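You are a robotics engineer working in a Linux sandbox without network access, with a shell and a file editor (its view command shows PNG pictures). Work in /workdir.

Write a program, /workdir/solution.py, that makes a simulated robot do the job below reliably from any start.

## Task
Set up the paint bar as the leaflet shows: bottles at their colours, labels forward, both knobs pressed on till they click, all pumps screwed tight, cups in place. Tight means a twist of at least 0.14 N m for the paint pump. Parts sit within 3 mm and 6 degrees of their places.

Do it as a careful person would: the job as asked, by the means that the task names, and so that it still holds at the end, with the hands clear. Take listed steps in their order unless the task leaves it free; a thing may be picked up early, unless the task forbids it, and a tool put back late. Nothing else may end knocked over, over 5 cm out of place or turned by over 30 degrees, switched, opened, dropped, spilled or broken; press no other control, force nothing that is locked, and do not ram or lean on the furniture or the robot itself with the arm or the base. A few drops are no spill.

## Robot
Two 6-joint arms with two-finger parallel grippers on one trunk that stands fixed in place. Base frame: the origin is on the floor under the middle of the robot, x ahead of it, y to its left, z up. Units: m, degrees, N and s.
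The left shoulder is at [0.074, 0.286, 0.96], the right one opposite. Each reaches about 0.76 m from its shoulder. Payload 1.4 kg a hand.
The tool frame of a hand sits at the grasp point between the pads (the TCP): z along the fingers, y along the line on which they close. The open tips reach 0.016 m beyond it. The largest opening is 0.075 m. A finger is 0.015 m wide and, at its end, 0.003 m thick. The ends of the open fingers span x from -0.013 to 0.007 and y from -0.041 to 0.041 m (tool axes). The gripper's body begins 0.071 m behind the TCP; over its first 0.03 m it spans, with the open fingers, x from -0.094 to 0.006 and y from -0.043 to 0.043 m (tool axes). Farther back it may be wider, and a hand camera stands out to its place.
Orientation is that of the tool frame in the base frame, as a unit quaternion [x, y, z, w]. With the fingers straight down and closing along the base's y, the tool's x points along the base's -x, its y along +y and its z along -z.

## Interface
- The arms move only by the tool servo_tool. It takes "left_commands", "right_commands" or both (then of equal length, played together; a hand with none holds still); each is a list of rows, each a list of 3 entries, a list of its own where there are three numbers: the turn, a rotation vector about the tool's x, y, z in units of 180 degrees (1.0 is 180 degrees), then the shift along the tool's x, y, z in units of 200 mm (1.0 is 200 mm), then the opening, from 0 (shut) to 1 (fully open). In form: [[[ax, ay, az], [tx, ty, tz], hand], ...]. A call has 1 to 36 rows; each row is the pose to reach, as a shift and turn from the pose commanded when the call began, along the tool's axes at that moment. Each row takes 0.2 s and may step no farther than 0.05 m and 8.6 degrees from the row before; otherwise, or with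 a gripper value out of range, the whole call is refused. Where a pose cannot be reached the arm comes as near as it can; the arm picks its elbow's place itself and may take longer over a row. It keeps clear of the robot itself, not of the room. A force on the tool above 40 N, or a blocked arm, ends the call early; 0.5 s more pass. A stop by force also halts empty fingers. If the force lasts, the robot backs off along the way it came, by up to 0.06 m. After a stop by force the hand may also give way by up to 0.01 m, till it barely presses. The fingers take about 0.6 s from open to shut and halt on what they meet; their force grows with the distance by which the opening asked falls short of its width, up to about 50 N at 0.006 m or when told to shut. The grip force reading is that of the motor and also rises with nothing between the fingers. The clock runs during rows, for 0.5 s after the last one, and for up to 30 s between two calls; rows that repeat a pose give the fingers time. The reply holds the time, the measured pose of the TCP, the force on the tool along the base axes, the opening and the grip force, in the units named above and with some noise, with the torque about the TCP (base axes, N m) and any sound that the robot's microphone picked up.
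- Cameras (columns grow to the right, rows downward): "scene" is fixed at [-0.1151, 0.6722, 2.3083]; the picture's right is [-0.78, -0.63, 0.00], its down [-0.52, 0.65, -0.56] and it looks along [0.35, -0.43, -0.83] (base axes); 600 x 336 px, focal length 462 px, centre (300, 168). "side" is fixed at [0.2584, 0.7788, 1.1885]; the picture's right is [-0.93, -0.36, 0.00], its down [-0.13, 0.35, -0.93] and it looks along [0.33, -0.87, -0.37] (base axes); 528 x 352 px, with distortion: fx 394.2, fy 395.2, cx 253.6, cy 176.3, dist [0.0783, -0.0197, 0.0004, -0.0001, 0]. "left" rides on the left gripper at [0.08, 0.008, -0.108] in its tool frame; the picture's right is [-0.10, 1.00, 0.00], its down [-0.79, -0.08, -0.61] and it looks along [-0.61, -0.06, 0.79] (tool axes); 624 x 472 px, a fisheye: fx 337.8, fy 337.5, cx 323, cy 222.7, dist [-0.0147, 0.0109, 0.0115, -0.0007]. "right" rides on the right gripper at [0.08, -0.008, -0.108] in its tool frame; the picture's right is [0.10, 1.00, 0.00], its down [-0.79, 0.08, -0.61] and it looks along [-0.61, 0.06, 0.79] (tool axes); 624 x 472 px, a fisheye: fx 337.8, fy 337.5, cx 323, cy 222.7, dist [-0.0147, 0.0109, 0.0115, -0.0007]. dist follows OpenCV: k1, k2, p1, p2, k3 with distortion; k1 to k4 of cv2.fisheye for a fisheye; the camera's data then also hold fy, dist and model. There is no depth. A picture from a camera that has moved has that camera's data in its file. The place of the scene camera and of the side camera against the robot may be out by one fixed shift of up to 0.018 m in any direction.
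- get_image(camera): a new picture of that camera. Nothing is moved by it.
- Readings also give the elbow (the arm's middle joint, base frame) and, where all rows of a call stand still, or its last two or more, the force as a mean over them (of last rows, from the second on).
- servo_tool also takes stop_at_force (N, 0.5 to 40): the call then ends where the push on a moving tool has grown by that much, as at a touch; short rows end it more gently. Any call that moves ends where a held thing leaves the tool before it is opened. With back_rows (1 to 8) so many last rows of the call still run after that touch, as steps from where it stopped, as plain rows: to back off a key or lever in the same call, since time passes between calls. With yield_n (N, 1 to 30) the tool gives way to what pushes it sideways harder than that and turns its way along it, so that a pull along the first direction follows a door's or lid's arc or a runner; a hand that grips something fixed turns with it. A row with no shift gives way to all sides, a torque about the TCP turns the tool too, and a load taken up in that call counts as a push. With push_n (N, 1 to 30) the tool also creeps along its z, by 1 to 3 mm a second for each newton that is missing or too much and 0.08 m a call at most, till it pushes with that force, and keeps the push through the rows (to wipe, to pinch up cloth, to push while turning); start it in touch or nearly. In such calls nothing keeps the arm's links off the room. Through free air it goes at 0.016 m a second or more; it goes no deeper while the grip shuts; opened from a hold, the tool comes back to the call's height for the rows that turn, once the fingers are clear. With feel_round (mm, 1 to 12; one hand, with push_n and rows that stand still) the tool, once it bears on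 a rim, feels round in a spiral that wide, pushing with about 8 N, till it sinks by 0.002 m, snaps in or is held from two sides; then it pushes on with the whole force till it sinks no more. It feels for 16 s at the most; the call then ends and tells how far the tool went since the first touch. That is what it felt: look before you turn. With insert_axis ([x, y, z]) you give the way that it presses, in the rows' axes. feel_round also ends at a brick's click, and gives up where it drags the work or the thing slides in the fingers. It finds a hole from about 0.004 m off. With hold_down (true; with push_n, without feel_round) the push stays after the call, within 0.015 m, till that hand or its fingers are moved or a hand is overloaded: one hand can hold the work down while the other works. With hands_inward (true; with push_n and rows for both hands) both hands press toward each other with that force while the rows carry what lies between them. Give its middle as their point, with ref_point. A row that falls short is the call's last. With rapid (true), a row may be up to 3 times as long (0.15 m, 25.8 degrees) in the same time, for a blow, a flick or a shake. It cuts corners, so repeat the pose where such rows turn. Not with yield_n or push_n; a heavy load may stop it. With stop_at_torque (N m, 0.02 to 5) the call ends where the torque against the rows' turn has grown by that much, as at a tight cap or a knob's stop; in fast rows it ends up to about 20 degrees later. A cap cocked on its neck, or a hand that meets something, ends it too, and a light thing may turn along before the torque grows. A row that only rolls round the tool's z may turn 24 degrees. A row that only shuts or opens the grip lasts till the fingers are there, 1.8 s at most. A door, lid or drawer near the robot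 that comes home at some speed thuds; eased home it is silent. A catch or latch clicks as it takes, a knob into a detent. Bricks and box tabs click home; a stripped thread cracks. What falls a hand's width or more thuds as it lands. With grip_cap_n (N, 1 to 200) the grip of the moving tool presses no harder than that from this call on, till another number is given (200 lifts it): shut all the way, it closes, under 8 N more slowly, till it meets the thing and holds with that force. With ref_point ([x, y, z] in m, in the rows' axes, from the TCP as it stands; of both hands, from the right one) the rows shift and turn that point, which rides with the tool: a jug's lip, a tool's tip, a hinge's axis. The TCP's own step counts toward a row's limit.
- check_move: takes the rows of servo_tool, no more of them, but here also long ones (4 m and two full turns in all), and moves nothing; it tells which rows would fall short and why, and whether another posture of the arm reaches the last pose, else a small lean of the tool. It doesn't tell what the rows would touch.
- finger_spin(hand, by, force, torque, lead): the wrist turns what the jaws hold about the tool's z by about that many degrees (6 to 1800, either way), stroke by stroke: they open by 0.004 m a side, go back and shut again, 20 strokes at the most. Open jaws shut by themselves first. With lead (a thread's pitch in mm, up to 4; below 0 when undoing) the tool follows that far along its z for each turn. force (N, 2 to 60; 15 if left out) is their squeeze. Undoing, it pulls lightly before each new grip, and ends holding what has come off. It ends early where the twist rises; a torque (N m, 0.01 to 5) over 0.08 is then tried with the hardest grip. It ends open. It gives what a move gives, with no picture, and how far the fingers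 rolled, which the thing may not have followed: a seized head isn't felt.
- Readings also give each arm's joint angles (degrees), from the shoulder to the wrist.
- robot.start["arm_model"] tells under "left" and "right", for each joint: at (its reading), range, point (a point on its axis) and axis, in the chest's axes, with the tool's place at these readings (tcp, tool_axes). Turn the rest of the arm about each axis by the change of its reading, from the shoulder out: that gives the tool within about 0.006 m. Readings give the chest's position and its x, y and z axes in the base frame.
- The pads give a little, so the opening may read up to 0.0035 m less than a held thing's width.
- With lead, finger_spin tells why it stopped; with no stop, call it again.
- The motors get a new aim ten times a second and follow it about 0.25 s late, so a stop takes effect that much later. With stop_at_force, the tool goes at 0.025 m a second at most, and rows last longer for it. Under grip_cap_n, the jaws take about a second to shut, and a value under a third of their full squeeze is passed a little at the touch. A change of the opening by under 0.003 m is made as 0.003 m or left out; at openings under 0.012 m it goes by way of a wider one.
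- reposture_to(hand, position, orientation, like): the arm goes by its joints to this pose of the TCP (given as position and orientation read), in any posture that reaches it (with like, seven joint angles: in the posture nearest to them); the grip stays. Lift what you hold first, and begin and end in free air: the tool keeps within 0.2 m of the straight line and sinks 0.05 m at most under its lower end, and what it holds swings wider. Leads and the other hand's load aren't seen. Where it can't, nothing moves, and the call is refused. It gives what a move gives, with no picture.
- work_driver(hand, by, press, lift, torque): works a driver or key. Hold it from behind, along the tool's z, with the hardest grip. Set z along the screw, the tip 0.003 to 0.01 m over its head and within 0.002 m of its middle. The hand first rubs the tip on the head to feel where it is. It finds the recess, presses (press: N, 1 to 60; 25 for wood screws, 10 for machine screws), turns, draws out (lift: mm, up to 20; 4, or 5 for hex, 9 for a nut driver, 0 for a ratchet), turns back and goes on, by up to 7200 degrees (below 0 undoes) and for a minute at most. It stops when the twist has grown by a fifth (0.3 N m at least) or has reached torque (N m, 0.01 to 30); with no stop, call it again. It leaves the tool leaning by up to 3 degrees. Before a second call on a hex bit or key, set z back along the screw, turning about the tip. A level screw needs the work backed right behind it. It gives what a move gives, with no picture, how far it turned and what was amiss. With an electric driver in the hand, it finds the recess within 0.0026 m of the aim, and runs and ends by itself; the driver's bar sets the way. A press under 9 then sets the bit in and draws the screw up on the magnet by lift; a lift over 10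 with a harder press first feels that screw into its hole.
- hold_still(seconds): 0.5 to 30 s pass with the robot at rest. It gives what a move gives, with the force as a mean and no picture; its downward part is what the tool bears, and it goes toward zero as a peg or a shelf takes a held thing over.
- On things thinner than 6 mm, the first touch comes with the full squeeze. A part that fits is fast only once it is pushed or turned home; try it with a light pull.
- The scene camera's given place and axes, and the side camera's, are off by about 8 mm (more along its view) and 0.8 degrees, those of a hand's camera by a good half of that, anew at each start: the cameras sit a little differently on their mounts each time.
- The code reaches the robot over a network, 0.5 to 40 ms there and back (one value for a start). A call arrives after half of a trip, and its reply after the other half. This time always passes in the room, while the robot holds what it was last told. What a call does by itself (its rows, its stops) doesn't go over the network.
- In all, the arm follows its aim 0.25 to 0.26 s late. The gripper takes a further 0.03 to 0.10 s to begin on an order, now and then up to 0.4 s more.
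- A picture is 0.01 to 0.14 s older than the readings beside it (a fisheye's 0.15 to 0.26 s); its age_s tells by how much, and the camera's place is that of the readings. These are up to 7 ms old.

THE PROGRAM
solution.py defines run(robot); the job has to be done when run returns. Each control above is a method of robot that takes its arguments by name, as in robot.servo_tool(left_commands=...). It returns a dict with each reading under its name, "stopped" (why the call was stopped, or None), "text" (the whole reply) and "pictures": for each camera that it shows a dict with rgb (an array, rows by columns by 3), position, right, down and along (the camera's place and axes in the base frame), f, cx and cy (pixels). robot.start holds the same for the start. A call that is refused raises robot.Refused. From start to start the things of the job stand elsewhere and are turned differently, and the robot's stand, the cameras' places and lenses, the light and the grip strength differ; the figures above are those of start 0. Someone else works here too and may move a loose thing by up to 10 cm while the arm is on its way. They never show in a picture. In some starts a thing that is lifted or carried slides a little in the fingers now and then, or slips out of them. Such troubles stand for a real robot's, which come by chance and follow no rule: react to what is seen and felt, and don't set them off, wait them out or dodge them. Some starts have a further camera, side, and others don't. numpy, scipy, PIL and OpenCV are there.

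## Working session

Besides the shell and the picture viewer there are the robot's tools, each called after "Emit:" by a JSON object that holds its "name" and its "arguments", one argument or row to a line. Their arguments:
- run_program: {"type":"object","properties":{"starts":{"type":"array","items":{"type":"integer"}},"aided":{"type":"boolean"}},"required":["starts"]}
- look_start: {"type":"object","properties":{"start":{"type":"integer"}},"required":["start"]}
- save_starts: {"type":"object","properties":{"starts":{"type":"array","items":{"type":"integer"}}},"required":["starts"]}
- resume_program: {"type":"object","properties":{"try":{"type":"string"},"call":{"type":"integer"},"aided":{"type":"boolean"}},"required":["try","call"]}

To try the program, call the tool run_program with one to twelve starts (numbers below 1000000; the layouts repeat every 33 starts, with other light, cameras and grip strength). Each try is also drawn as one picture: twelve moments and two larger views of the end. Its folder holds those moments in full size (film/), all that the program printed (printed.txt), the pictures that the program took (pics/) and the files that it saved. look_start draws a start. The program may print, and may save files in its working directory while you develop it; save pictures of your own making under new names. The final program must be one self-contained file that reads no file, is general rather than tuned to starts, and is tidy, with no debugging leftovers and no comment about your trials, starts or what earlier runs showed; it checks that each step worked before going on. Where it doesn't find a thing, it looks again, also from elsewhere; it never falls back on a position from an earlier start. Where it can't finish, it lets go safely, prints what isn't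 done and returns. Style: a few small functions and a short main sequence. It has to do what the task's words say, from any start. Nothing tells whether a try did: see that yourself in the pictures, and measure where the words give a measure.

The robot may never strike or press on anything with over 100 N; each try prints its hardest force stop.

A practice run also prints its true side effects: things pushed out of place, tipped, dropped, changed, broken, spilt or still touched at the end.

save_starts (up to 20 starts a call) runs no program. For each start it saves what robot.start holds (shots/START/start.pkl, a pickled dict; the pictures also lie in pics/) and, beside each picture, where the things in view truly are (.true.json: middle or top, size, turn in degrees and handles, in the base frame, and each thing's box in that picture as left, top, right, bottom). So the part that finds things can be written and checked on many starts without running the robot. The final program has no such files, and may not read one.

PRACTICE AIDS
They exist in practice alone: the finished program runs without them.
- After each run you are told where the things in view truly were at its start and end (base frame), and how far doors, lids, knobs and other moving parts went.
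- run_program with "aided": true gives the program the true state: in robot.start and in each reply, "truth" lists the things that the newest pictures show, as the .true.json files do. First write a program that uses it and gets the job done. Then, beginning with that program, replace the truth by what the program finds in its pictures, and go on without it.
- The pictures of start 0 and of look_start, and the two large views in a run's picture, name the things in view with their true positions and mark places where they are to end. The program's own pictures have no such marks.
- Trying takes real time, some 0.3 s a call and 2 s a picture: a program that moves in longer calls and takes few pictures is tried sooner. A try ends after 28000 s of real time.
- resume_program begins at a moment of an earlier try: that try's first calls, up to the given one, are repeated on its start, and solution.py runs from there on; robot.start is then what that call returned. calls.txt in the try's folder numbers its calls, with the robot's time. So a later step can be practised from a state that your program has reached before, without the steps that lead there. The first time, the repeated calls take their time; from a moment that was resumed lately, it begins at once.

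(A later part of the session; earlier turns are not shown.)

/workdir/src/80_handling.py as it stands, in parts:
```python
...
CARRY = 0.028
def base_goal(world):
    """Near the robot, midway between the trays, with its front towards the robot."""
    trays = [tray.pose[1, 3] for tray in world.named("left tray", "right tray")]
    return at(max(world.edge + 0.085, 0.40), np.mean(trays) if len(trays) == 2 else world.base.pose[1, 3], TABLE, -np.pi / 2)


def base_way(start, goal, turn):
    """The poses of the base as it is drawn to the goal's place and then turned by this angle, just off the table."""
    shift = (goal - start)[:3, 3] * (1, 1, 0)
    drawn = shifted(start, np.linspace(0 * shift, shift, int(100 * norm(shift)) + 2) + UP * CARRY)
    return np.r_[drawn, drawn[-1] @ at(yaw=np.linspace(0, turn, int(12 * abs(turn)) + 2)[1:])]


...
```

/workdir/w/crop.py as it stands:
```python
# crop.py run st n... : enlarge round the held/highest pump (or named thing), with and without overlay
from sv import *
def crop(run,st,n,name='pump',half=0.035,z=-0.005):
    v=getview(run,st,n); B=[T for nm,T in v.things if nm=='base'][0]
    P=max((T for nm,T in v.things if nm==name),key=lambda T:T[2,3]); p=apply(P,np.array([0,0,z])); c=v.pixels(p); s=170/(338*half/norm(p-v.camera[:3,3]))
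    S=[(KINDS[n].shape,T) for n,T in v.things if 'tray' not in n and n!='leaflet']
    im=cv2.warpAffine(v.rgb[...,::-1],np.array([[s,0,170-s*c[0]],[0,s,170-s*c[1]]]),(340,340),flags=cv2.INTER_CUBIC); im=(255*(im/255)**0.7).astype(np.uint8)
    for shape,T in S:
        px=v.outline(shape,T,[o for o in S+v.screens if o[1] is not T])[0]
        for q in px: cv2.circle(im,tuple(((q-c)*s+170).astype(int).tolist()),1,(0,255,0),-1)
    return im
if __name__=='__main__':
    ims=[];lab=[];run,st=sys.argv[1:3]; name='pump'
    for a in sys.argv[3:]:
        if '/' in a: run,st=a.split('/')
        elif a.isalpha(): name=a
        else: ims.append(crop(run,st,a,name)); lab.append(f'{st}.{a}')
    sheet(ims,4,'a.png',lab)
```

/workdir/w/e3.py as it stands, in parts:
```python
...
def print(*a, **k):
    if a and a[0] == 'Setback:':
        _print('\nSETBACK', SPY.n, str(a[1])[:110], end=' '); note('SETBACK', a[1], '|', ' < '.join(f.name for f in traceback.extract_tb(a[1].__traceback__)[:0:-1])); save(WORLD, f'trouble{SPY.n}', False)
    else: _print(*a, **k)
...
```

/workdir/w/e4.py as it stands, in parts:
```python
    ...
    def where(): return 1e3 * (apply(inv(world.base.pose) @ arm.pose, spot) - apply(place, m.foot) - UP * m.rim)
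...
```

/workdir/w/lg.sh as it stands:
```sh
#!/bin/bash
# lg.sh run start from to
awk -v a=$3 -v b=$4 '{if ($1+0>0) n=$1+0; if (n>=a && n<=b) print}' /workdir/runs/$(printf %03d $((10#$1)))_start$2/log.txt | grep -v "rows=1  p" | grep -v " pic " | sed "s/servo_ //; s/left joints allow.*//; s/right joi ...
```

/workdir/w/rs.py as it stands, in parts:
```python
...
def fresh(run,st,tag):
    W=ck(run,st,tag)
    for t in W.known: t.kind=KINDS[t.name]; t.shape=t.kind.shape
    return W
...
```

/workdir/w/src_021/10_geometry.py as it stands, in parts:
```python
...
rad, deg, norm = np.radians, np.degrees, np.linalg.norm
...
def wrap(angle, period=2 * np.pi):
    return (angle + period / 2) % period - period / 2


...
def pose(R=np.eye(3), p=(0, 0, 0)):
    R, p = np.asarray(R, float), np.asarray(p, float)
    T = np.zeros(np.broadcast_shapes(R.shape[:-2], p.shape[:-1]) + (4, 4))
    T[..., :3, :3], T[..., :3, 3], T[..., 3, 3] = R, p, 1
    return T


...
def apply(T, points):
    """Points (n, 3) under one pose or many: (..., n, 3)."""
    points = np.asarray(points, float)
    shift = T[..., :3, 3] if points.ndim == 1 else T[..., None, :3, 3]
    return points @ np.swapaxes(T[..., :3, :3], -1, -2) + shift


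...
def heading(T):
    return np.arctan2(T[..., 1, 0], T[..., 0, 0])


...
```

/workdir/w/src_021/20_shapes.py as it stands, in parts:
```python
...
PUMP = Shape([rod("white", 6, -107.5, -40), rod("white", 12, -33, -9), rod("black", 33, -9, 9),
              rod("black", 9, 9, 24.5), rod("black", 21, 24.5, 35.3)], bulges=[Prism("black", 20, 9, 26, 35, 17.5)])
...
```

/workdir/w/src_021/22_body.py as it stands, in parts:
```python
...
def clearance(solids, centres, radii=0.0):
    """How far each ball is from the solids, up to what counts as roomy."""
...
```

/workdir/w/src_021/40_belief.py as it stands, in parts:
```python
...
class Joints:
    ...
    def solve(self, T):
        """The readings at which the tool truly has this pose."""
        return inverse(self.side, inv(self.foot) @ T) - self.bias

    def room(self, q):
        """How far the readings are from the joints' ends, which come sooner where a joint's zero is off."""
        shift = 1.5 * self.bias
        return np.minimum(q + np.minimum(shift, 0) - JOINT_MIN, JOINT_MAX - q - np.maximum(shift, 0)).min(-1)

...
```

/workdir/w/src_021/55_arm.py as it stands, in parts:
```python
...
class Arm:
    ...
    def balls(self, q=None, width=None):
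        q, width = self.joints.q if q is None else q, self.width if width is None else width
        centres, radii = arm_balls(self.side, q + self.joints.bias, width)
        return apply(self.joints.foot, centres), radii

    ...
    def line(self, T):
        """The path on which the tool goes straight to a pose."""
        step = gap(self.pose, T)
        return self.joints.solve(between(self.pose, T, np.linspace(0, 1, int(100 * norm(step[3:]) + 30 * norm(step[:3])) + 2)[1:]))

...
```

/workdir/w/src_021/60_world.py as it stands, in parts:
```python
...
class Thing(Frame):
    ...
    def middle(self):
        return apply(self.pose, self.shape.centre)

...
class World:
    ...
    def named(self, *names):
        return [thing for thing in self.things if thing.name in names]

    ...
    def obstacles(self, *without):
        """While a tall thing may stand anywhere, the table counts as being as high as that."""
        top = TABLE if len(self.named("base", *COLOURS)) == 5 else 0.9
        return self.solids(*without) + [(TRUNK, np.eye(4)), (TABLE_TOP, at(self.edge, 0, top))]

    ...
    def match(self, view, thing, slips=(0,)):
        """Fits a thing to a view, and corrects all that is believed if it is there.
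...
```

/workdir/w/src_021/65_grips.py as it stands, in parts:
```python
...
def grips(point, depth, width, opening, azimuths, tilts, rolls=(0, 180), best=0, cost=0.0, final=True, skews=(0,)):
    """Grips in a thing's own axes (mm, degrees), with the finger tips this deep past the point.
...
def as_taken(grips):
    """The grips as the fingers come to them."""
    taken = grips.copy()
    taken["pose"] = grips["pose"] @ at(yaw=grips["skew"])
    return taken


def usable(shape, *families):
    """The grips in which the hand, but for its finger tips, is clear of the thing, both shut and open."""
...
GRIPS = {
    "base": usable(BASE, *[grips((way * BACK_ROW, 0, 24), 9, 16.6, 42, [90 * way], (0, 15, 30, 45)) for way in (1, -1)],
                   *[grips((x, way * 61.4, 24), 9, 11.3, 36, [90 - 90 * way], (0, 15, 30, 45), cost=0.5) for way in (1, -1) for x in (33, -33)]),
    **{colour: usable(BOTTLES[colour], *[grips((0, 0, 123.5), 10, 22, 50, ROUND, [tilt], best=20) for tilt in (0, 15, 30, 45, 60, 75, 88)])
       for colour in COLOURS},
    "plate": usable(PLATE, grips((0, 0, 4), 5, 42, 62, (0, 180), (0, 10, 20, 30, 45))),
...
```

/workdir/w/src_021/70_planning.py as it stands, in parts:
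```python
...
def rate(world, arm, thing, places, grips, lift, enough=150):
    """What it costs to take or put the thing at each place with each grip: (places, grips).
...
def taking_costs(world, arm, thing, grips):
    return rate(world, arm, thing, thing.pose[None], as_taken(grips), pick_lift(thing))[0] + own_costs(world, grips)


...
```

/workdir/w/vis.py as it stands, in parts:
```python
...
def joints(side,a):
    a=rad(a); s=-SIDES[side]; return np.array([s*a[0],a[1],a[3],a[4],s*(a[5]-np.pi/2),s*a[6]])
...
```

```bash
cd /workdir/w; cat > t62.py <<'EOF'
from rs import *
W=fresh(21,21,'trouble77'); b=W.base
print('edge',W.edge,'base',b.pose[:3,3],deg(heading(b.pose)),'goal',base_goal(W)[:3,3])
for t in W.things: print(t.name,t.middle.round(3),end='; ')
print()
for arm in W.arms:
    g=GRIPS['base']; tools=b.pose@g['pose']; qs=arm.joints.solve(tools)
    print(arm.side,'room',deg(arm.joints.room(qs)).round()); print(' rate',rate(W,arm,b,b.pose[None],g,CARRY)[0].round(1))
    print(' bias',deg(arm.joints.bias))
    way=base_way(b.pose,base_goal(W),wrap(heading(base_goal(W))-heading(b.pose)))
    r=rate(W,arm,b,way,g,0.01,np.inf); print(r[:4].round(1))
print(apply(g['pose'],np.zeros(3)).round(3)[::8])
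EOF
python t62.py; python crop.py 2>&1 | head -3
```

```text
edge 0.31600000000000017 base [0.56 0.02 0.74] -92.50626417798603 goal [0.4  0.02 0.74]
base [0.56 0.02 0.82]; left tray [0.52 0.33 0.75]; right tray [ 0.52 -0.29  0.75]; rack [ 0.52 -0.36  0.8 ]; blue [0.57 0.42 0.81]; red [0.72 0.37 0.81]; yellow [0.54 0.33 0.81]; white [0.62 0.31 0.81]; plate [ 0.51 -0.21  0.76]; rail [0.51 0.24 0.75]; leaflet [0.83 0.02 0.87]; cup [0.38 0.3  0.76]; cup [0.47 0.33 0.76]; cup [0.46 0.41 0.76]; cup [0.38 0.44 0.76]; knob [ 0.37 -0.29  0.76]; knob [ 0.52 -0.29  0.76]; pump [ 0.49 -0.37  0.82]; pump [ 0.56 -0.37  0.82]; pump [ 0.68 -0.33  0.76]; 
left room [ -90.  -52.  -64.    7.  -52.  -90.  -82. -104.  -98.  -83.  -87.  -76.  -87.  -74.  -74.  -87.  -83.  -94.  -83.  -98.]
 rate [inf inf inf inf inf inf inf inf inf inf inf inf inf inf inf inf inf inf inf inf]
 bias [-0.2   0.49 -0.13 -1.38 -0.25  5.11]
[[inf inf inf inf inf inf inf inf inf inf inf inf inf inf inf inf inf inf inf inf]
 [inf inf inf 1.9 inf inf inf inf inf inf inf inf inf inf inf inf inf inf inf inf]
 [inf inf inf 1.5 inf inf inf inf inf inf inf inf inf inf inf inf inf inf inf inf]
 [inf inf inf 1.3 inf inf inf inf inf inf inf inf inf inf inf inf inf inf inf inf]]
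right room [ -96.  -65.  -74.  -43.  -65.  -96.  -89. -109.  -77.  -94.  -90. -103.  -90. -108. -108.  -90.  -94.  -80.  -94.  -77.]
 rate [inf inf inf inf inf inf inf inf inf inf inf inf inf inf inf inf inf inf inf inf]
 bias [-0.09  0.63 -0.31 -0.5   1.19 -0.86]
[[inf inf inf inf inf inf inf inf inf inf inf inf inf inf inf inf inf inf inf inf]
 [inf inf inf inf inf inf inf inf inf inf inf inf inf inf inf inf inf inf inf inf]
 [inf inf inf inf inf inf inf inf inf inf inf inf inf inf inf inf inf inf inf inf]
 [inf inf inf inf inf inf inf inf inf inf inf inf inf inf inf inf inf inf inf inf]]
[[ 0.    0.03  0.03]
 [ 0.03  0.06  0.03]
 [-0.03  0.06  0.03]]
Traceback (most recent call last):
  File "/workdir/w/crop.py", line 13, in <module>
    ims=[];lab=[];run,st=sys.argv[1:3]; name='pump'
```

```bash
cd /workdir/w; W=170 ./lg.sh 021 29 1119 1140 | tail -22; W=170 ./lg.sh 021 30 1513 1570 | tail -42
```

```text
# done pump true [ 29. 34. 102.] yaw -129 tilt 0 z [0.771, 0.914] | mine [ 27.9 33.9 102.5] yaw 150.0 tilt 0.0
# [pump9] call 1119 t=1560 cpu=94
1120 t=1561.5 r rows=3 p=[ 417.5 -127.8 971.3] F=[0.5, 1.0, 0.4] w=45.2 err=[-0.9 -0.6 4. ] 0.4 
1121 t=1565.9 r rows=19 p=[ 640.9 -299.1 1029.8] F=[0.4, 0.4, -0.3] w=45.2 err=[2.1 0.1 6.1] 0.9 
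1122 t=1568.0 r rows=8 p=[ 651.3 -359.1 857.2] F=[0.4, -0.6, 0.5] w=45.2 err=[-0.2 1.3 3.9] 0.7 
# look 1124 r pum 0.45/104(4)
# take pump right cost 9.1 tilt 61 w 6 signs [ 1.1 0.1 -1. -1.2]
1125 t=1573.1 r rows=1 {'grip_cap_n': 200} p=[ 651. -360.3 856.6] F=[-1.0, -0.7, 0.1] w=20.3 
1126 t=1574.7 r rows=5 p=[ 649.1 -361.3 931.8] F=[0.3, 0.0, -0.6] w=20.3 err=[-2.2 -0.4 -4.8] 0.8 
1127 t=1580.0 r rows=24 p=[ 698. -402.5 781.4] F=[-0.6, -0.3, 0.8] w=20.3 err=[-1.6 -2.7 0.2] 0.4 
# look 1129 r pum 0.44/19!(2)
1130 t=1582.0 r rows=3 p=[ 719.8 -400.7 774.9] F=[-1.8, 0.5, -0.6] w=20.3 err=[ 1. -0.4 1.1] 0.2 
1131 t=1582.9 r rows=2 p=[ 719.4 -399.2 774.5] F=[0.5, -0.2, -1.0] w=20.3 err=[ 0.1 -1.2 0.4] 0.1 
# look 1133 r 
1134 t=1584.8 r rows=3 p=[ 736.6 -399.4 765.4] F=[-1.7, 0.0, 0.1] w=20.3 err=[-0.1 0.6 0.9] 0.1 
1135 t=1586.1 r rows=1 {'grip_cap_n': 30} p=[ 746.9 -412.9 788.2] F=[-0.5, -2.1, 3.5] w=4.8 
1136 t=1587.7 r rows=5 p=[ 746. -414.6 795.9] F=[1.0, 0.4, -1.9] w=4.6 err=[-0.9 -1.7 -2.3] 0.7 
# look 1138 r 
# width 4.6 pump true [373. 328. 33.] yaw -13 tilt 108 z [0.733, 0.814] | mine [364.3 335.7 34.9] yaw 62.9 tilt 112.5
# SETBACK the right arm finds no free way | travel < set_down < fetch < install
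# [trouble1138] call 1138 t=1588 cpu=100
# look 1140 r 
# look 1522 l cup 0.79/37(1)
1523 t=2138.2 l rows=3 p=[394.5 465.6 781.6] F=[-0.4, 0.4, 0.0] w=53.0 err=[ 1. -0.4 0. ] 0.3 
1524 t=2140.2 l rows=1 {'grip_cap_n': 5} p=[394.1 465.2 779.9] F=[-0.8, -0.5, 0.7] w=36.5 
1525 t=2141.5 l rows=4 p=[395.6 465.6 809.4] F=[0.8, 0.2, -0.8] w=36.5 err=[ 1.3 0.8 -0.7] 0.4 
# look 1527 l cup 0.72/25(1)
# width 36.5 cup true [-392.9 -8.9 51. ] yaw 147 tilt 0 z [0.775, 0.808] | mine [-394.5 -6.2 50.7] yaw 78.0 tilt 0.8
1528 t=2145.1 l rows=7 p=[372.8 332.3 906.3] F=[0.2, 0.6, 1.0] w=36.5 err=[-0.6 1.8 1.8] 0.3 
1529 t=2147.2 l rows=8 p=[339. 138.4 902.6] F=[-0.4, -0.3, -0.3] w=36.5 err=[-0.2 -1.9 3.5] 0.5 
1530 t=2148.8 l rows=5 p=[368.1 96.4 823.3] F=[-0.3, 0.0, 0.0] w=36.5 err=[ 0.2 -0.6 1.9] 0.2 
1531 t=2153.8 r rows=22 p=[403.7 -65.1 984.4] F=[-0.5, -0.6, 0.1] w=75.0 err=[ 3.9 -1.2 0.2] 0.8 
1532 t=2154.7 l rows=2 p=[369.3 96.8 815.9] F=[-0.2, -0.4, 0.8] w=36.5 err=[ 0.6 -1.4 -0.4] 0.2 
# look 1534 l bas 0.58/200(1) cup 0.60/25(1) blu 0.37/38!(1) red 0.60/16(1) yel 0.22/11!(0) whi 0.43/14!(2) pla 0.61/23(1) rai 0.47/112(1) cup 0.68/22(1) cup 0.72/22(1) k
# look 1536 r bas 0.67/55(1) cup 0.39/27!(2) blu 0.18/12!(1) red 0.56/15(2) pla 0.36/41!(3) kno 0.81/13(1) pum 0.54/64(1) pum 0.59/63(0)
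1537 t=2157.6 l rows=2 p=[367.6 99.1 810.5] F=[-0.1, 0.3, -0.1] w=36.5 err=[-1.5 0.9 -2.5] 0.5 
1538 t=2158.6 l rows=2 p=[370. 97.4 812.6] F=[0.3, -0.4, 0.4] w=36.5 err=[ 1.1 -0.5 -0.4] 0.4 
1539 t=2159.5 l rows=2 p=[370. 97.5 813.6] F=[-0.1, -0.5, 0.4] w=36.5 err=[ 0.9 -0.8 0.6] 0.4 
1540 t=2161.4 l rows=7 p=[368.9 99.2 802.6] F=[0.0, 0.1, 0.3] w=36.5 err=[-0.9 -0. -0.3] 0.3 P[-0. -0. -0.5]
# dip [0. 0.] [ 0.2 -0.9 -7.3]
1541 t=2162.6 l rows=3 p=[368.9 99.2 797.2] F=[0.3, -0.3, 0.5] w=36.5 err=[-0.8 0. -1.6] 0.3 P[-0. -0. -1.]
# look 1543 l bas 0.64/166(1) cup 0.34/10!(1) blu 0.53/28(1) red 0.67/9(1) yel 0.64/10(0) whi 0.45/10!(2) pla 0.53/14(1) rai 0.43/106(1) cup 0.61/21(0) cup 0.72/22(0) kno
# look 1545 r bas 0.65/50(0) cup 0.68/11(12) blu 0.15/12!(1) red 0.56/15(2) pla 0.36/41!(2) kno 0.80/13(1) pum 0.52/64(1) pum 0.57/64(0)
# sits 8.2 cup true [-32.5 -28.6 38. ] yaw -171 tilt 0 z [0.762, 0.795] | mine [-41.1 -21.5 45.5] yaw 120.2 tilt 4.6
1546 t=2165.8 l rows=4 p=[362.8 89. 813.4] F=[-0.1, 0.2, -0.8] w=36.5 err=[ 0.2 -1.8 -0.3] 0.5 
1547 t=2167.1 l rows=3 p=[362.8 89.3 810.9] F=[-1.0, 0.5, 1.6] w=36.5 err=[ 1.2 -0.1 2.3] 0.3 
# look 1549 l bas 0.62/197(0) cup 0.21/28!(6) blu 0.49/26(1) red 0.70/10(2) yel 0.59/11(0) whi 0.44/16(1) pla 0.58/19(1) rai 0.40/120(1) cup 0.64/22(0) cup 0.66/21(0) kno
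# look 1551 r bas 0.65/51(0) cup 0.51/22(10) blu 0.23/12!(1) red 0.52/15(1) pla 0.37/41!(2) kno 0.84/13(2) pum 0.48/64(1) pum 0.57/64(0)
1552 t=2169.9 l rows=2 p=[362.1 88.8 809.7] F=[0.3, 0.4, 2.7] w=36.5 err=[ 8.2 -1. 8.1] 2.4 
1553 t=2170.9 l rows=2 p=[361. 88. 809.1] F=[1.8, 1.1, 4.3] w=36.5 err=[ 7.6 -1.1 7.6] 2.4 
# look 1555 l bas 0.54/189(2) cup 0.26/28!(7) blu 0.49/27(0) red 0.63/11(3) yel 0.52/19(0) whi 0.53/16(0) pla 0.42/19!(1) rai 0.42/121(0) cup 0.64/22(0) cup 0.61/21(0) kn
# look 1557 r bas 0.66/50(1) cup 0.52/22(2) blu 0.32/12!(0) red 0.55/15(1) pla 0.33/41!(2) kno 0.76/13(1) pum 0.45/64(1) pum 0.56/64(0)
1558 t=2173.9 l rows=3 p=[360.2 87.3 808.2] F=[0.5, 2.2, 5.2] w=36.5 err=[ 9.1 -2.7 10.9] 3.9 
1559 t=2175.1 l rows=3 p=[359.8 87.4 807.8] F=[0.8, 0.7, 5.7] w=36.5 err=[ 8.8 -2.4 10.4] 3.6 
# look 1561 l bas 0.55/166(1) cup 0.31/27!(11) blu 0.50/23(1) red 0.58/12(2) yel 0.46/19(0) whi 0.50/17(0) pla 0.51/19(2) rai 0.42/120(0) cup 0.54/22(1) cup 0.56/22(0) kn
# look 1563 r bas 0.70/48(1) cup 0.47/25(5) blu 0.27/12!(1) red 0.50/15(1) pla 0.33/41!(2) kno 0.82/13(1) pum 0.45/64(0) pum 0.56/64(0)
1564 t=2178.4 l rows=4 p=[360.9 89.6 803.3] F=[1.3, 1.4, 4.8] w=36.5 err=[11.3 -4.6 14.5] 4.5 
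1565 t=2179.5 l rows=3 p=[360.4 89.6 803. ] F=[2.2, 1.0, 5.8] w=36.5 err=[11.2 -4. 14.1] 4.9 
1566 t=2180.8 l rows=4 p=[360. 89.4 802.8] F=[1.3, -0.3, 7.0] w=36.4 
1567 t=2182.4 l rows=5 p=[359.8 89.5 802.6] F=[1.7, 0.8, 6.5] w=36.4 err=[10.6 -4.2 13.7] 5.1 
# SETBACK the left arm has met something | review < follow < _f < glide < settle < stir_in < lower_in < insert < install
# [trouble1567] call 1567 t=2182 cpu=113
# look 1569 l cup 0.29/26!(14) blu 0.50/23(1) red 0.42/12!(2) yel 0.46/20(1) whi 0.49/18(1) pla 0.54/19(1) rai 0.42/111(0) cup 0.36/15!(1) cup 0.42/19!(0) kno 0.49/10!(5)
1570 t=2184.7 l rows=4 p=[359.9 90.1 803.6] F=[0.7, -0.1, 4.8] w=36.4 err=[-0.3 0.5 -0.4] 0.6 
```

```bash
cd /workdir/w; grep -n "^BASE" -A12 ../src/20_shapes.py; grep -n "^TRAY\|^RACK\|^PUMP\|^CUP\|^RAIL\|^KNOB" -A2 ../src/20_shapes.py | cut -c1-220; sed -n 91,151p ../src/10_geometry.py; sed -n '/^1135\b/p;/^1134\b/p' ../runs/021_start29/calls.txt | cut -c1-300; grep -n "^113[3-6] " ../runs/021_start29/log.txt | cut -c1-400
```

```text
143:BASE = Shape(
144-    [Prism("wood", 312, 134, 2, 24, crisp=True)]
145-    + [rod("steel", width, z0, z1, x, BACK_ROW) for x in POSTS for width, z0, z1 in ((11.6, 24, 117.5), (7.7, 117.5, 151))],
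146-    [Prism(None, 49.4, 49.4, 24, 24, x, BACK_ROW) for x in STATIONS]
147-    + [Prism(None, 262, 48.6, 24, 24, 0, FRONT_ROW)]
148-    + [Prism(colour, 40, 10.4, 24, 24, x, -59) for colour, x in zip(COLOURS, STATIONS)])
149-BOTTLES = {colour: Shape([Prism(colour, 47.2, 47.2, 0, 106, corner=3), rod(colour, 22, 106, 136)], [rod(None, 18, 136, 136)])
150-           for colour in COLOURS}
151-PLATE = Shape([Prism("wood", 306, 42, 0, 8, crisp=True)],
152-              [rod(None, 28, 8, 8, x) for x in STATIONS] + [rod(None, 8.4, 8, 8, x) for x in POSTS])
153-RAIL = Shape([Prism("slate", 260, 46, 0, 16, crisp=True)], [rod(None, 34, 16, 16, x) for x in STATIONS])
154-CUP = Shape([rod("cup", 30, 0, 31.5, flare=8.6)])
155-KNOB = Shape([rod("teal", 18.4, -14.5, 14.5)])
153:RAIL = Shape([Prism("slate", 260, 46, 0, 16, crisp=True)], [rod(None, 34, 16, 16, x) for x in STATIONS])
154:CUP = Shape([rod("cup", 30, 0, 31.5, flare=8.6)])
155:KNOB = Shape([rod("teal", 18.4, -14.5, 14.5)])
156:PUMP = Shape([rod("white", 6, -107.5, -40), rod("white", 12, -33, -9), rod("black", 33, -9, 9),
157-              rod("black", 9, 9, 24.5), rod("black", 21, 24.5, 35.3)], bulges=[Prism("black", 20, 9, 26, 35, 17.5)])
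158:RACK = Shape([Prism("wood", 292, 40, 97.5, 105, crisp=True)] + [Prism("wood", 8, 40, 0, 97.5, x) for x in (-142, 142)],
159-             [rod(None, 15.4, 105, 105, x) for x in (-109, -36.3, 36.3, 109)])
160:TRAY = Shape([Prism("tray", 330, 250, 0, 6, crisp=True), Prism("wood", 8, 250, 6, 16, 163)])
161-LEAFLET = Shape([Prism("white", 300, 424, -2, 0, 150, crisp=True)])
162-


def shoulder(side):
    return np.array([0.06, 0.3 * SIDES[side], 0.96])


def chain(side, q):
    """The six joints' axes, a point on each, and the tool's pose."""
    q1, q2, q3, q4, q5, q6 = np.moveaxis(np.asarray(q, float), -1, 0)
    turret = rot(2, q1)
    wrist = turret @ rot(1, q2 + q3 + q4)
    tool = wrist @ rot(0, q5) @ rot(2, q6)
    p2 = shoulder(side) + 0.02 * turret[..., 0]
    p3 = p2 + UPPER_ARM * (turret @ rot(1, q2))[..., 2]
    p4 = p3 + FOREARM * (turret @ rot(1, q2 + q3 - ELBOW_BEND))[..., 2]
    p5 = p4 + WRIST * wrist[..., 2]
    across = turret[..., 1]
    axes = np.stack([turret[..., 2], across, across, across, wrist[..., 0], tool[..., 2]], -2)
    points = np.stack([shoulder(side) + 0 * p2, p2, p3, p4, p5, p5], -2)
    return axes, points, pose(tool, p5 + tool @ TCP_FROM_WRIST)


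def forward(side, q):
    return chain(side, q)[2]


def inverse(side, T):
    """Joint angles, elbow up; out of reach shows as an elbow below its range."""
    centre = T[..., :3, 3] - T[..., :3, :3] @ TCP_FROM_WRIST - shoulder(side)
    q1 = np.arctan2(centre[..., 1], centre[..., 0])
    M = rot(2, -q1) @ T[..., :3, :3]
    pitch = (np.arctan2(M[..., 0, 2], M[..., 2, 2]) + 0.3) % (2 * np.pi) - 0.3
    out = norm(centre[..., :2], axis=-1) - 0.02 - WRIST * np.sin(pitch)
    high = centre[..., 2] - WRIST * np.cos(pitch)
    cosine = (out ** 2 + high ** 2 - UPPER_ARM ** 2 - FOREARM ** 2) / (2 * UPPER_ARM * FOREARM)
    bend = np.where(cosine < 1, np.arccos(np.clip(cosine, -1, 1)), -np.sqrt(2 * abs(cosine - 1)))
    q2 = np.arctan2(out, high) - np.arctan2(FOREARM * np.sin(bend), UPPER_ARM + FOREARM * np.cos(bend))
    q3 = bend + ELBOW_BEND
    q5 = -np.arcsin(np.clip(M[..., 1, 2], -1, 1))
    return np.stack([q1, q2, q3, pitch - q2 - q3, q5, np.arctan2(M[..., 1, 0], M[..., 1, 1])], -1)


def jacobian(side, q, point):
    """How a frame at this point of the hand is nudged by each joint: (6, 6)."""
    axes, points, _ = chain(side, q)
    return np.concatenate([axes, np.cross(axes, point - points)], 1).T


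def weight_torques(side, q):
    """About what each joint has to hold of the arm's own weight."""
    axes, points, tool = chain(side, q)
    centres = np.r_[(points[1:5] + points[2:]) / 2, [apply(tool, (-0.04, 0, -0.1))]]
    moments = np.cross(centres[:, None] - points, -9.8 * UP) * np.array([1.4, 1.0, 0.45, 0.35, 0.75])[:, None, None]
    return np.tril((moments * axes).sum(-1), 1).sum(0)


def tool_pose(p, azimuth, tilt=0.0, roll=0.0):
    """Fingers down, then tilted to point towards the azimuth, then rolled."""
    return pose(rot(2, azimuth) @ rot(1, np.pi - np.asarray(tilt)) @ rot(2, roll), p)


1134 1584.8 s servo_tool
1135 1586.1 s servo_tool
1503:1133 pic right
1505:1134 t=1584.8 servo_ r rows=3  p=[ 736.6 -399.4  765.4] F=[-1.7, 0.0, 0.1] M=[-0.03, 0.01, 0.02] w=20.3   err=[-0.1  0.6  0.9] 0.1 
1506:1135 t=1586.1 servo_ r rows=1 {'grip_cap_n': 30} p=[ 746.9 -412.9  788.2] F=[-0.5, -2.1, 3.5] M=[-0.15, 0.24, 0.06] w=4.8  
1507:1136 t=1587.7 servo_ r rows=5  p=[ 746.  -414.6  795.9] F=[1.0, 0.4, -1.9] M=[-0.01, 0.0, -0.01] w=4.6   err=[-0.9 -1.7 -2.3] 0.7 
```

```bash
cd /workdir/w; python sv.py 21 29 1124 1129 1133 1138
```

```text
(no output)
```

View /workdir/w/a.png

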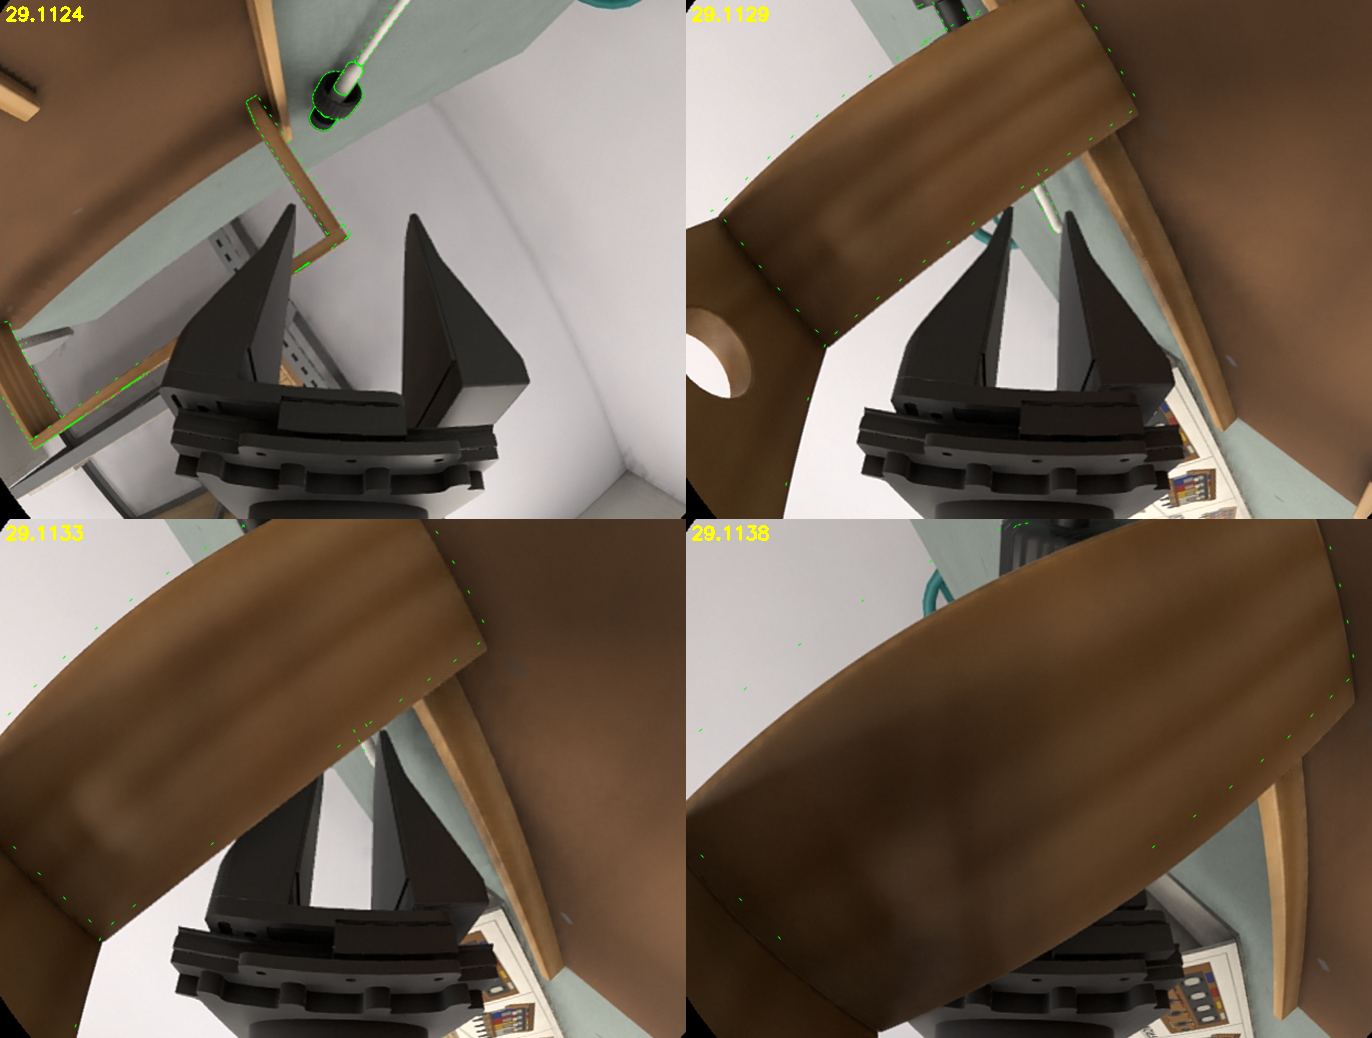

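```bash
cd /workdir/w; cat ../src/22_body.py | sed -n 1,82p; python - <<'EOF'
import re,glob,numpy as np
for f in sorted(glob.glob('/workdir/runs/02[01]_start*/log.txt')):
    last={}
    for l in open(f):
        if m:=re.match(r'(\d+) t=\S+ servo_ (\w) rows=(\d+) (.*?)p=\[(.*?)\] F=(\[.*?\])',l):
            p=np.array(m[5].split(),float)
            if m[3]=='1' and m[2] in last and np.linalg.norm(p-last[m[2]])>7: print(f.split('/')[3],m[1],m[4],(p-last[m[2]]).round(),m[6])
            last[m[2]]=p
EOF
```

```text
# ---------------------------------------------------------------- the robot's own bulk, as balls

def string_of_balls(a, b, radius, count):
    return np.c_[np.linspace(a, b, count), np.full(count, radius)] / 1e3


FINGER_BALLS = np.concatenate([
    string_of_balls((6 - radius, radius, z), (back + radius, radius, z), radius, count)
    for z, back, radius, count in ((14, -5, 2, 2), (8, -12, 2.5, 3), (1, -19, 3, 4), (-8, -28, 4, 4),
                                   (-19, -39, 6.5, 4), (-33, -54, 9.5, 4), (-52, -94, 13, 4))])
HAND_BALLS = np.concatenate(
    [string_of_balls((-12, y, -76), (-76, y, -76), 21, 3) for y in (-28, 0, 28)]
    + [string_of_balls((-44, 0, -112), (-44, 0, -166), 33, 3), string_of_balls((10, 0, -108), (60, 0, -122), 18, 3),
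       string_of_balls((84, -8, -118), (84, 8, -118), 20, 2)])
OUTERMOST = [1, 24, 26, 49, -1, -2]


def hand_balls(width):
    """Centres in the tool frame, and radii."""
    finger = FINGER_BALLS + np.multiply.outer(width, (0, 0.5, 0, 0))[..., None, :]
    body = np.broadcast_to(HAND_BALLS, finger.shape[:-2] + HAND_BALLS.shape)
    return np.concatenate([finger, finger * (1, -1, 1, 1), body], -2)


def arm_balls(side, q, width):
    """Centres of the balls of the hand and the arm at these joint angles, and their radii."""
    axes, points, tool = chain(side, q)
    hand = hand_balls(width)
    elbow, wrist, centre = points[..., 2, :], points[..., 3, :], points[..., 4, :]
    links = [(centre - share * axes[..., 4, :], 0.034) for share in (0.035, 0.065)] + [((wrist + centre) / 2, 0.04)]
    links += [(wrist + share * (elbow - wrist), 0.045) for share in np.linspace(0, 1, 6)]
    links += [(elbow + share * (points[..., 1, :] - elbow), 0.05) for share in (0.14, 0.28)]
    centres = np.concatenate([apply(tool, hand[..., :3]), np.stack([link[0] for link in links], -2)], -2)
    return centres, np.r_[hand_balls(0)[:, 3], [link[1] for link in links]]


class Balls:
    """An arm as something that is in the way or hides things."""

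    def __init__(self, centres, radii):
        self.centres, self.radii = centres, radii
        low, high = (centres - radii[:, None]).min(0), (centres + radii[:, None]).max(0)
        self.centre, self.half = (low + high) / 2, (high - low) / 2

    def distance(self, points):
        return (cdist(points, self.centres) - self.radii).min(-1)

    def hides(self, eye, points):
        rays, centres = points - eye, self.centres - eye
        along = np.clip(rays @ centres.T / (rays ** 2).sum(1)[:, None], 0, 1)
        return (norm(along[..., None] * rays[:, None] - centres, axis=-1) < self.radii + 0.001).any(1)


TRUNK = Shape([Prism(None, 400, 960, 500, 905, -45)] + [rod(None, 150, 905, 1030, 60, 300 * way) for way in SIDES.values()])
TABLE_TOP = Shape([Prism(None, 1000, 2400, -60, 0, 500)])
ROOMY = 0.04


def clearance(solids, centres, radii=0.0):
    """How far each ball is from the solids, up to what counts as roomy."""
    flat, reach = centres.reshape(-1, 3), np.broadcast_to(radii, centres.shape[:-1]).ravel()
    free = np.full(len(flat), ROOMY)
    for shape, T in solids:
        near = np.flatnonzero(abs(flat[:, 2] - apply(T, shape.centre)[2]) < abs(T[2, :3]) @ shape.half + reach + ROOMY)
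        local = apply(inv(T), flat[near])
        close = (abs(local - shape.centre) - shape.half).max(1) < reach[near] + free[near]
        if close.any():
            near = near[close]
            free[near] = np.minimum(free[near], shape.distance(local[close]) - reach[near])
    return free.reshape(centres.shape[:-1])


def unhidden(eye, points, solids):
    """Which of the points the eye sees past the solids."""
    seen = np.ones(len(points), bool)
    for shape, T in solids:
        rays, centre = points[seen] - eye, apply(T, shape.centre) - eye
        if (norm(np.cross(unit(rays), centre), axis=1) < norm(shape.half)).any():
            seen[seen] = ~shape.hides(apply(inv(T), eye), apply(inv(T), points[seen]))
    return seen


020_start11 340 {'grip_cap_n': 200}  [-1. -1. -8.] [0.3, -1.1, 0.2]
020_start13 875 {'grip_cap_n': 200}  [-1. -2. -7.] [-0.1, -1.4, 0.6]
020_start14 469 {'grip_cap_n': 200}  [-2.  2. -7.] [0.5, -0.8, 0.1]
020_start15 1544 {'grip_cap_n': 200}  [-4. -0. -9.] [0.2, 1.3, 1.4]
020_start18 1277 {'grip_cap_n': 200}  [ 3.  3. -6.] [0.2, -0.2, 0.1]
020_start19 528 {'grip_cap_n': 200}  [-0.  1. -7.] [0.1, 0.0, 0.7]
021_start22 669 {'grip_cap_n': 200}  [-4. -3. -5.] [0.9, 0.7, -0.1]
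021_start22 1211 {'grip_cap_n': 200}  [-1.  3. -7.] [0.2, 1.3, 0.0]
021_start26 1767 {'grip_cap_n': 30}  [ 5. -1. 12.] [-0.6, -0.2, 2.0]
021_start26 1783 {'grip_cap_n': 200}  [-5. -0. -8.] [-0.6, -2.1, 4.7]
021_start27 326 {'grip_cap_n': 200}  [-3. -3. -6.] [0.2, 0.6, 1.3]
021_start29 1135 {'grip_cap_n': 30}  [ 10. -14.  23.] [-0.5, -2.1, 3.5]
```

```bash
cd /workdir/w; cat > plan2d.py <<'EOF'
from rs import *
def top(W,extra=(),box=(0.0,0.95,-0.7,0.2),px=900):
    s=px/(box[1]-box[0]); im=np.full((px,int(s*(box[3]-box[2])),3),255,np.uint8)
    def P(p): return (int((box[3]-p[1])*s),int((box[1]-p[0])*s))
    cv2.line(im,P((W.edge,-1)),P((W.edge,1)),(150,150,150),1)
    for t in W.things:
        for p in apply(t.pose,t.shape.skin): cv2.circle(im,P(p),1,(0,0,0) if t.name=='pump' else (200,120,0),-1)
    for (c,r),col in extra:
        for a,b in zip(c,r): cv2.circle(im,P(a),max(int(b*s),1),col,1)
    return im
if __name__=='__main__':
    W=fresh(21,28,'trouble1108'); t=[p for p in W.named('pump') if not p.parent][0]; arm=W.arms[1]
    print(t.pose.round(3), [(x.name,x.pose[:3,3].round(3)) for x in W.named('rack','right tray')])
    g=GRIPS['pump']; T=t.pose@as_taken(g)['pose']; q=arm.joints.solve(T); room=deg(arm.joints.room(q)); ok=room>0
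    print(len(g),ok.sum())
    S=W.obstacles(t,*W.arms); names=[x.name for x in W.things if x is not t]+['trunk','table']
    rows=[]
    for k in np.where(ok)[0]:
        c,r=arm.balls(q[k],g['opening'][k]); cl=[clearance([s],c,r).min() for s in S]
        rows.append((min(cl),k,names[int(np.argmin(cl))]))
    rows.sort(reverse=True)
    for cl,k,n in rows[:14]: print('%.1f'%(1e3*cl),n,'room %.0f'%room[k],'tilt %.0f'%deg(np.arccos(-T[k,2,2])),'w',g['width'][k],'skew %.0f'%deg(g['skew'][k]),deg(q[k]).round(), T[k,:3,3].round(3))
    k=rows[0][1]; cv2.imwrite('a.png',top(W,[(arm.balls(q[k],g['opening'][k]),(0,0,255))]))
EOF
python plan2d.py
```

```text
[[-0.94 -0.33 -0.    0.71]
 [-0.   -0.    1.   -0.37]
 [-0.33  0.94  0.    0.76]
 [ 0.    0.    0.    1.  ]] [('right tray', array([ 0.51, -0.34,  0.74])), ('rack', array([ 0.51, -0.41,  0.74]))]
9430 1191
2.4 table room 28 tilt 60 w 0.006 skew -13 [-26.  79.  53.  -8. -33.  62.] [ 0.7  -0.47  0.76]
2.3 table room 40 tilt 59 w 0.006 skew -26 [-23.  72.  65. -17. -21.  52.] [ 0.7  -0.47  0.76]
2.2 table room 27 tilt 60 w 0.006 skew -26 [-25.  78.  52.  -7. -33.  49.] [ 0.7  -0.47  0.76]
1.4 table room 36 tilt 70 w 0.006 skew -13 [-26.  80.  61. -28. -36.  66.] [ 0.7  -0.47  0.76]
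0.4 right tray room 18 tilt 71 w 0.006 skew -26 [-28.  87.  43. -14. -47.  50.] [ 0.7  -0.47  0.76]
-0.2 rack room 10 tilt 41 w 0.006 skew 26 [-23.  82.  35.  26. -25.  97.] [ 0.7  -0.45  0.77]
-0.3 right tray room 41 tilt 59 w 0.006 skew -13 [-23.  72.  66. -18. -21.  64.] [ 0.7  -0.47  0.76]
-0.7 right tray room 41 tilt 69 w 0.006 skew -13 [-24.  75.  72. -37. -24.  68.] [ 0.7  -0.47  0.76]
-1.1 table room 17 tilt 71 w 0.006 skew -13 [-28.  88.  42. -14. -47.  63.] [ 0.7  -0.47  0.76]
-1.1 rack room 15 tilt 29 w 0.033 skew 0 [ -2.  76.  39.  33.  -3. -92.] [ 0.7  -0.37  0.77]
-1.2 right tray room 48 tilt 60 w 0.006 skew -26 [-20.  68.  73. -24.  -9.  54.] [ 0.7  -0.47  0.76]
-1.6 rack room 26 tilt 49 w 0.006 skew -26 [-22.  75.  50.   5. -18.  49.] [ 0.7  -0.47  0.76]
-1.7 right tray room 37 tilt 70 w 0.006 skew -26 [-26.  78.  61. -28. -36.  53.] [ 0.7  -0.47  0.76]
-2.3 rack room 36 tilt 50 w 0.006 skew -26 [-19.  70.  61.  -3.  -6.  51.] [ 0.7  -0.47  0.76]
```

View /workdir/w/a.png

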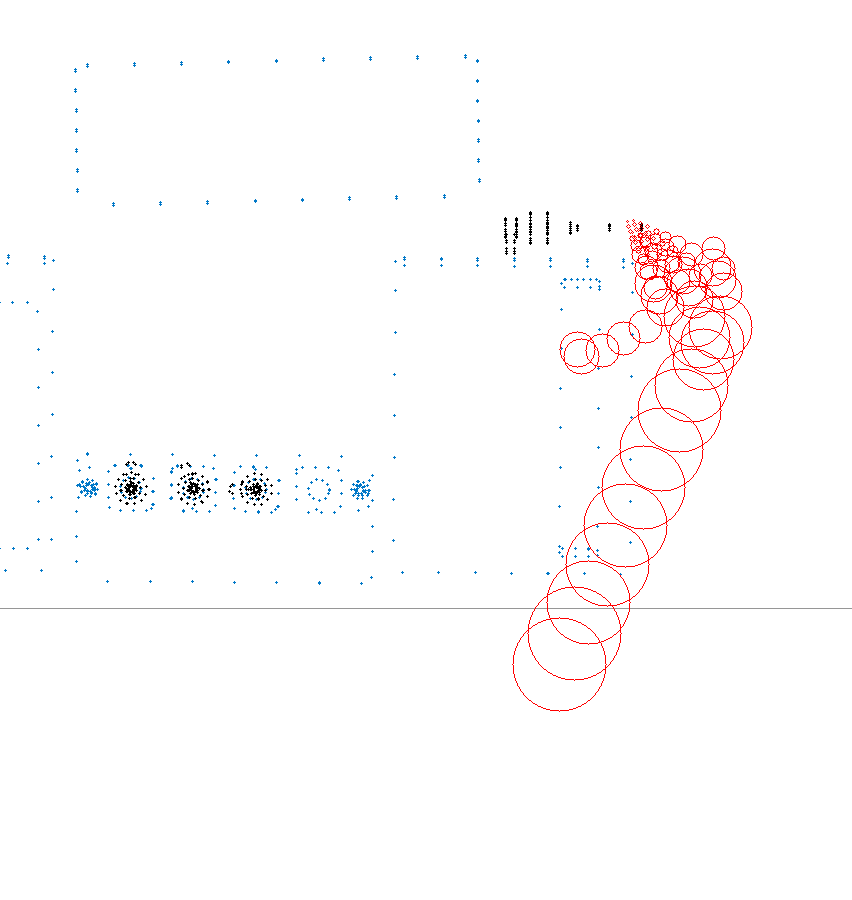

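```bash
cd /workdir/w; cat > t63.py <<'EOF'
from rs import *
import time
def fam():
    A=np.arange(0,360,7.5)
    F={}
    for z,w in ((0,33),(30,21),(-22,12),(17,9),(-55,6),(-78,6),(-100,6)):
        for depth in (1.5,4):
            for m in (9,15):
                F[z,w,depth,m]=usable(PUMP,grips((0,0,z),depth,w,w+m,A,np.arange(20,161,10),best=90,final=False,skews=(-26,-13,0,13,26) if w==6 else (-10,0,10)))
    return F
F=fam()
for run,st,tag in ((21,28,'trouble1108'),(21,29,'pump9'),(20,20,'pump9'),(20,12,'pump9'),(18,6,None),(21,26,'trouble1770')):
    if tag is None: continue
    W=fresh(run,st,tag); W.setbacks=0; arm=W.arms[1]
    t=arm.load or [p for p in W.named('pump') if not p.parent][0]
    if arm.load: continue
    print(st,t.pose[:3,3].round(3),t.pose[:3,2].round(2),'old best %.1f'%taking_costs(W,arm,t,GRIPS['pump']).min())
    out=[]
    for k,g in F.items():
        if not len(g): continue
        r=rate(W,arm,t,t.pose[None],as_taken(g),0.01)[0]; i=r.argmin()
        if np.isfinite(r[i]): T=t.pose@as_taken(g)['pose'][i]; out.append((r[i],k,'n<4: %d'%(r<4).sum(),'tilt %.0f'%deg(np.arccos(-T[2,2])),'skew %.0f'%deg(g['skew'][i]),deg(arm.joints.solve(T)).round()))
    for o in sorted(out,key=lambda o:o[0])[:6]: print('   %.1f'%o[0],*o[1:])
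EOF
timeout 560 python t63.py
```

```text
28 [ 0.71 -0.37  0.76] [-0.  1.  0.] old best inf
   2.6 (30, 21, 1.5, 9) n<4: 3 tilt 51 skew -10 [ 4. 77. 41. 29. 40. 85.]
   2.7 (-100, 6, 1.5, 9) n<4: 4 tilt 65 skew -26 [-26.  77.  59. -18. -34.  51.]
   2.7 (-100, 6, 1.5, 15) n<4: 3 tilt 65 skew -26 [-26.  77.  59. -18. -34.  51.]
   2.9 (-100, 6, 4, 9) n<4: 2 tilt 65 skew -26 [-26.  78.  58. -18. -34.  51.]
   2.9 (-100, 6, 4, 15) n<4: 2 tilt 65 skew -26 [-26.  78.  58. -18. -34.  51.]
   3.1 (17, 9, 1.5, 9) n<4: 1 tilt 29 skew -10 [  2.  80.  32.  39.   9. -98.]
29 [ 0.72 -0.48  0.76] [-0.36 -0.93 -0.  ] old best 5.9
   2.7 (-100, 6, 1.5, 9) n<4: 5 tilt 58 skew -13 [-1. 78. 49.  4. 38. 92.]
   2.7 (-100, 6, 1.5, 15) n<4: 5 tilt 58 skew -13 [-1. 78. 49.  4. 38. 92.]
   2.9 (-100, 6, 4, 9) n<4: 4 tilt 58 skew -13 [-1. 79. 47.  5. 38. 92.]
   2.9 (-100, 6, 4, 15) n<4: 4 tilt 58 skew -13 [-1. 79. 47.  5. 38. 92.]
   8.9 (-55, 6, 1.5, 9) n<4: 0 tilt 63 skew 26 [ -3.  76.  61. -19.  18. -55.]
   10.5 (-78, 6, 1.5, 15) n<4: 0 tilt 63 skew 26 [ -1.  77.  57. -16.  20. -54.]
20 [ 0.72 -0.43  0.76] [ 0.32 -0.95 -0.05] old best 4.7
   1.7 (-100, 6, 1.5, 15) n<4: 30 tilt 52 skew 0 [ 5. 64. 67. 13. 40. 72.]
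   2.1 (-100, 6, 4, 15) n<4: 18 tilt 50 skew 0 [ 5. 70. 53. 28. 41. 71.]
   2.5 (-100, 6, 1.5, 9) n<4: 11 tilt 50 skew -26 [ 6. 76. 39. 36. 42. 46.]
   11.7 (-55, 6, 1.5, 9) n<4: 0 tilt 26 skew 0 [   0.   77.   37.   44.   10. -110.]
   12.1 (-100, 6, 4, 9) n<4: 0 tilt 50 skew -26 [ 6. 76. 39. 36. 42. 46.]
12 [ 0.6  -0.41  0.76] [-0.15  0.99 -0.  ] old best 3.0
   1.4 (-100, 6, 1.5, 9) n<4: 67 tilt 56 skew -26 [-34.  68.  65.   8. -41.  30.]
   1.4 (-100, 6, 1.5, 15) n<4: 65 tilt 56 skew -26 [-34.  68.  65.   8. -41.  30.]
   1.4 (30, 21, 1.5, 9) n<4: 23 tilt 26 skew 10 [  2.  56.  78.  27.  19. -88.]
   1.4 (30, 21, 1.5, 15) n<4: 22 tilt 26 skew 10 [  2.  56.  78.  27.  19. -88.]
   1.4 (-100, 6, 4, 9) n<4: 64 tilt 56 skew -26 [-34.  69.  64.   8. -41.  30.]
   1.4 (-100, 6, 4, 15) n<4: 63 tilt 56 skew -26 [-34.  69.  64.   8. -41.  30.]
```

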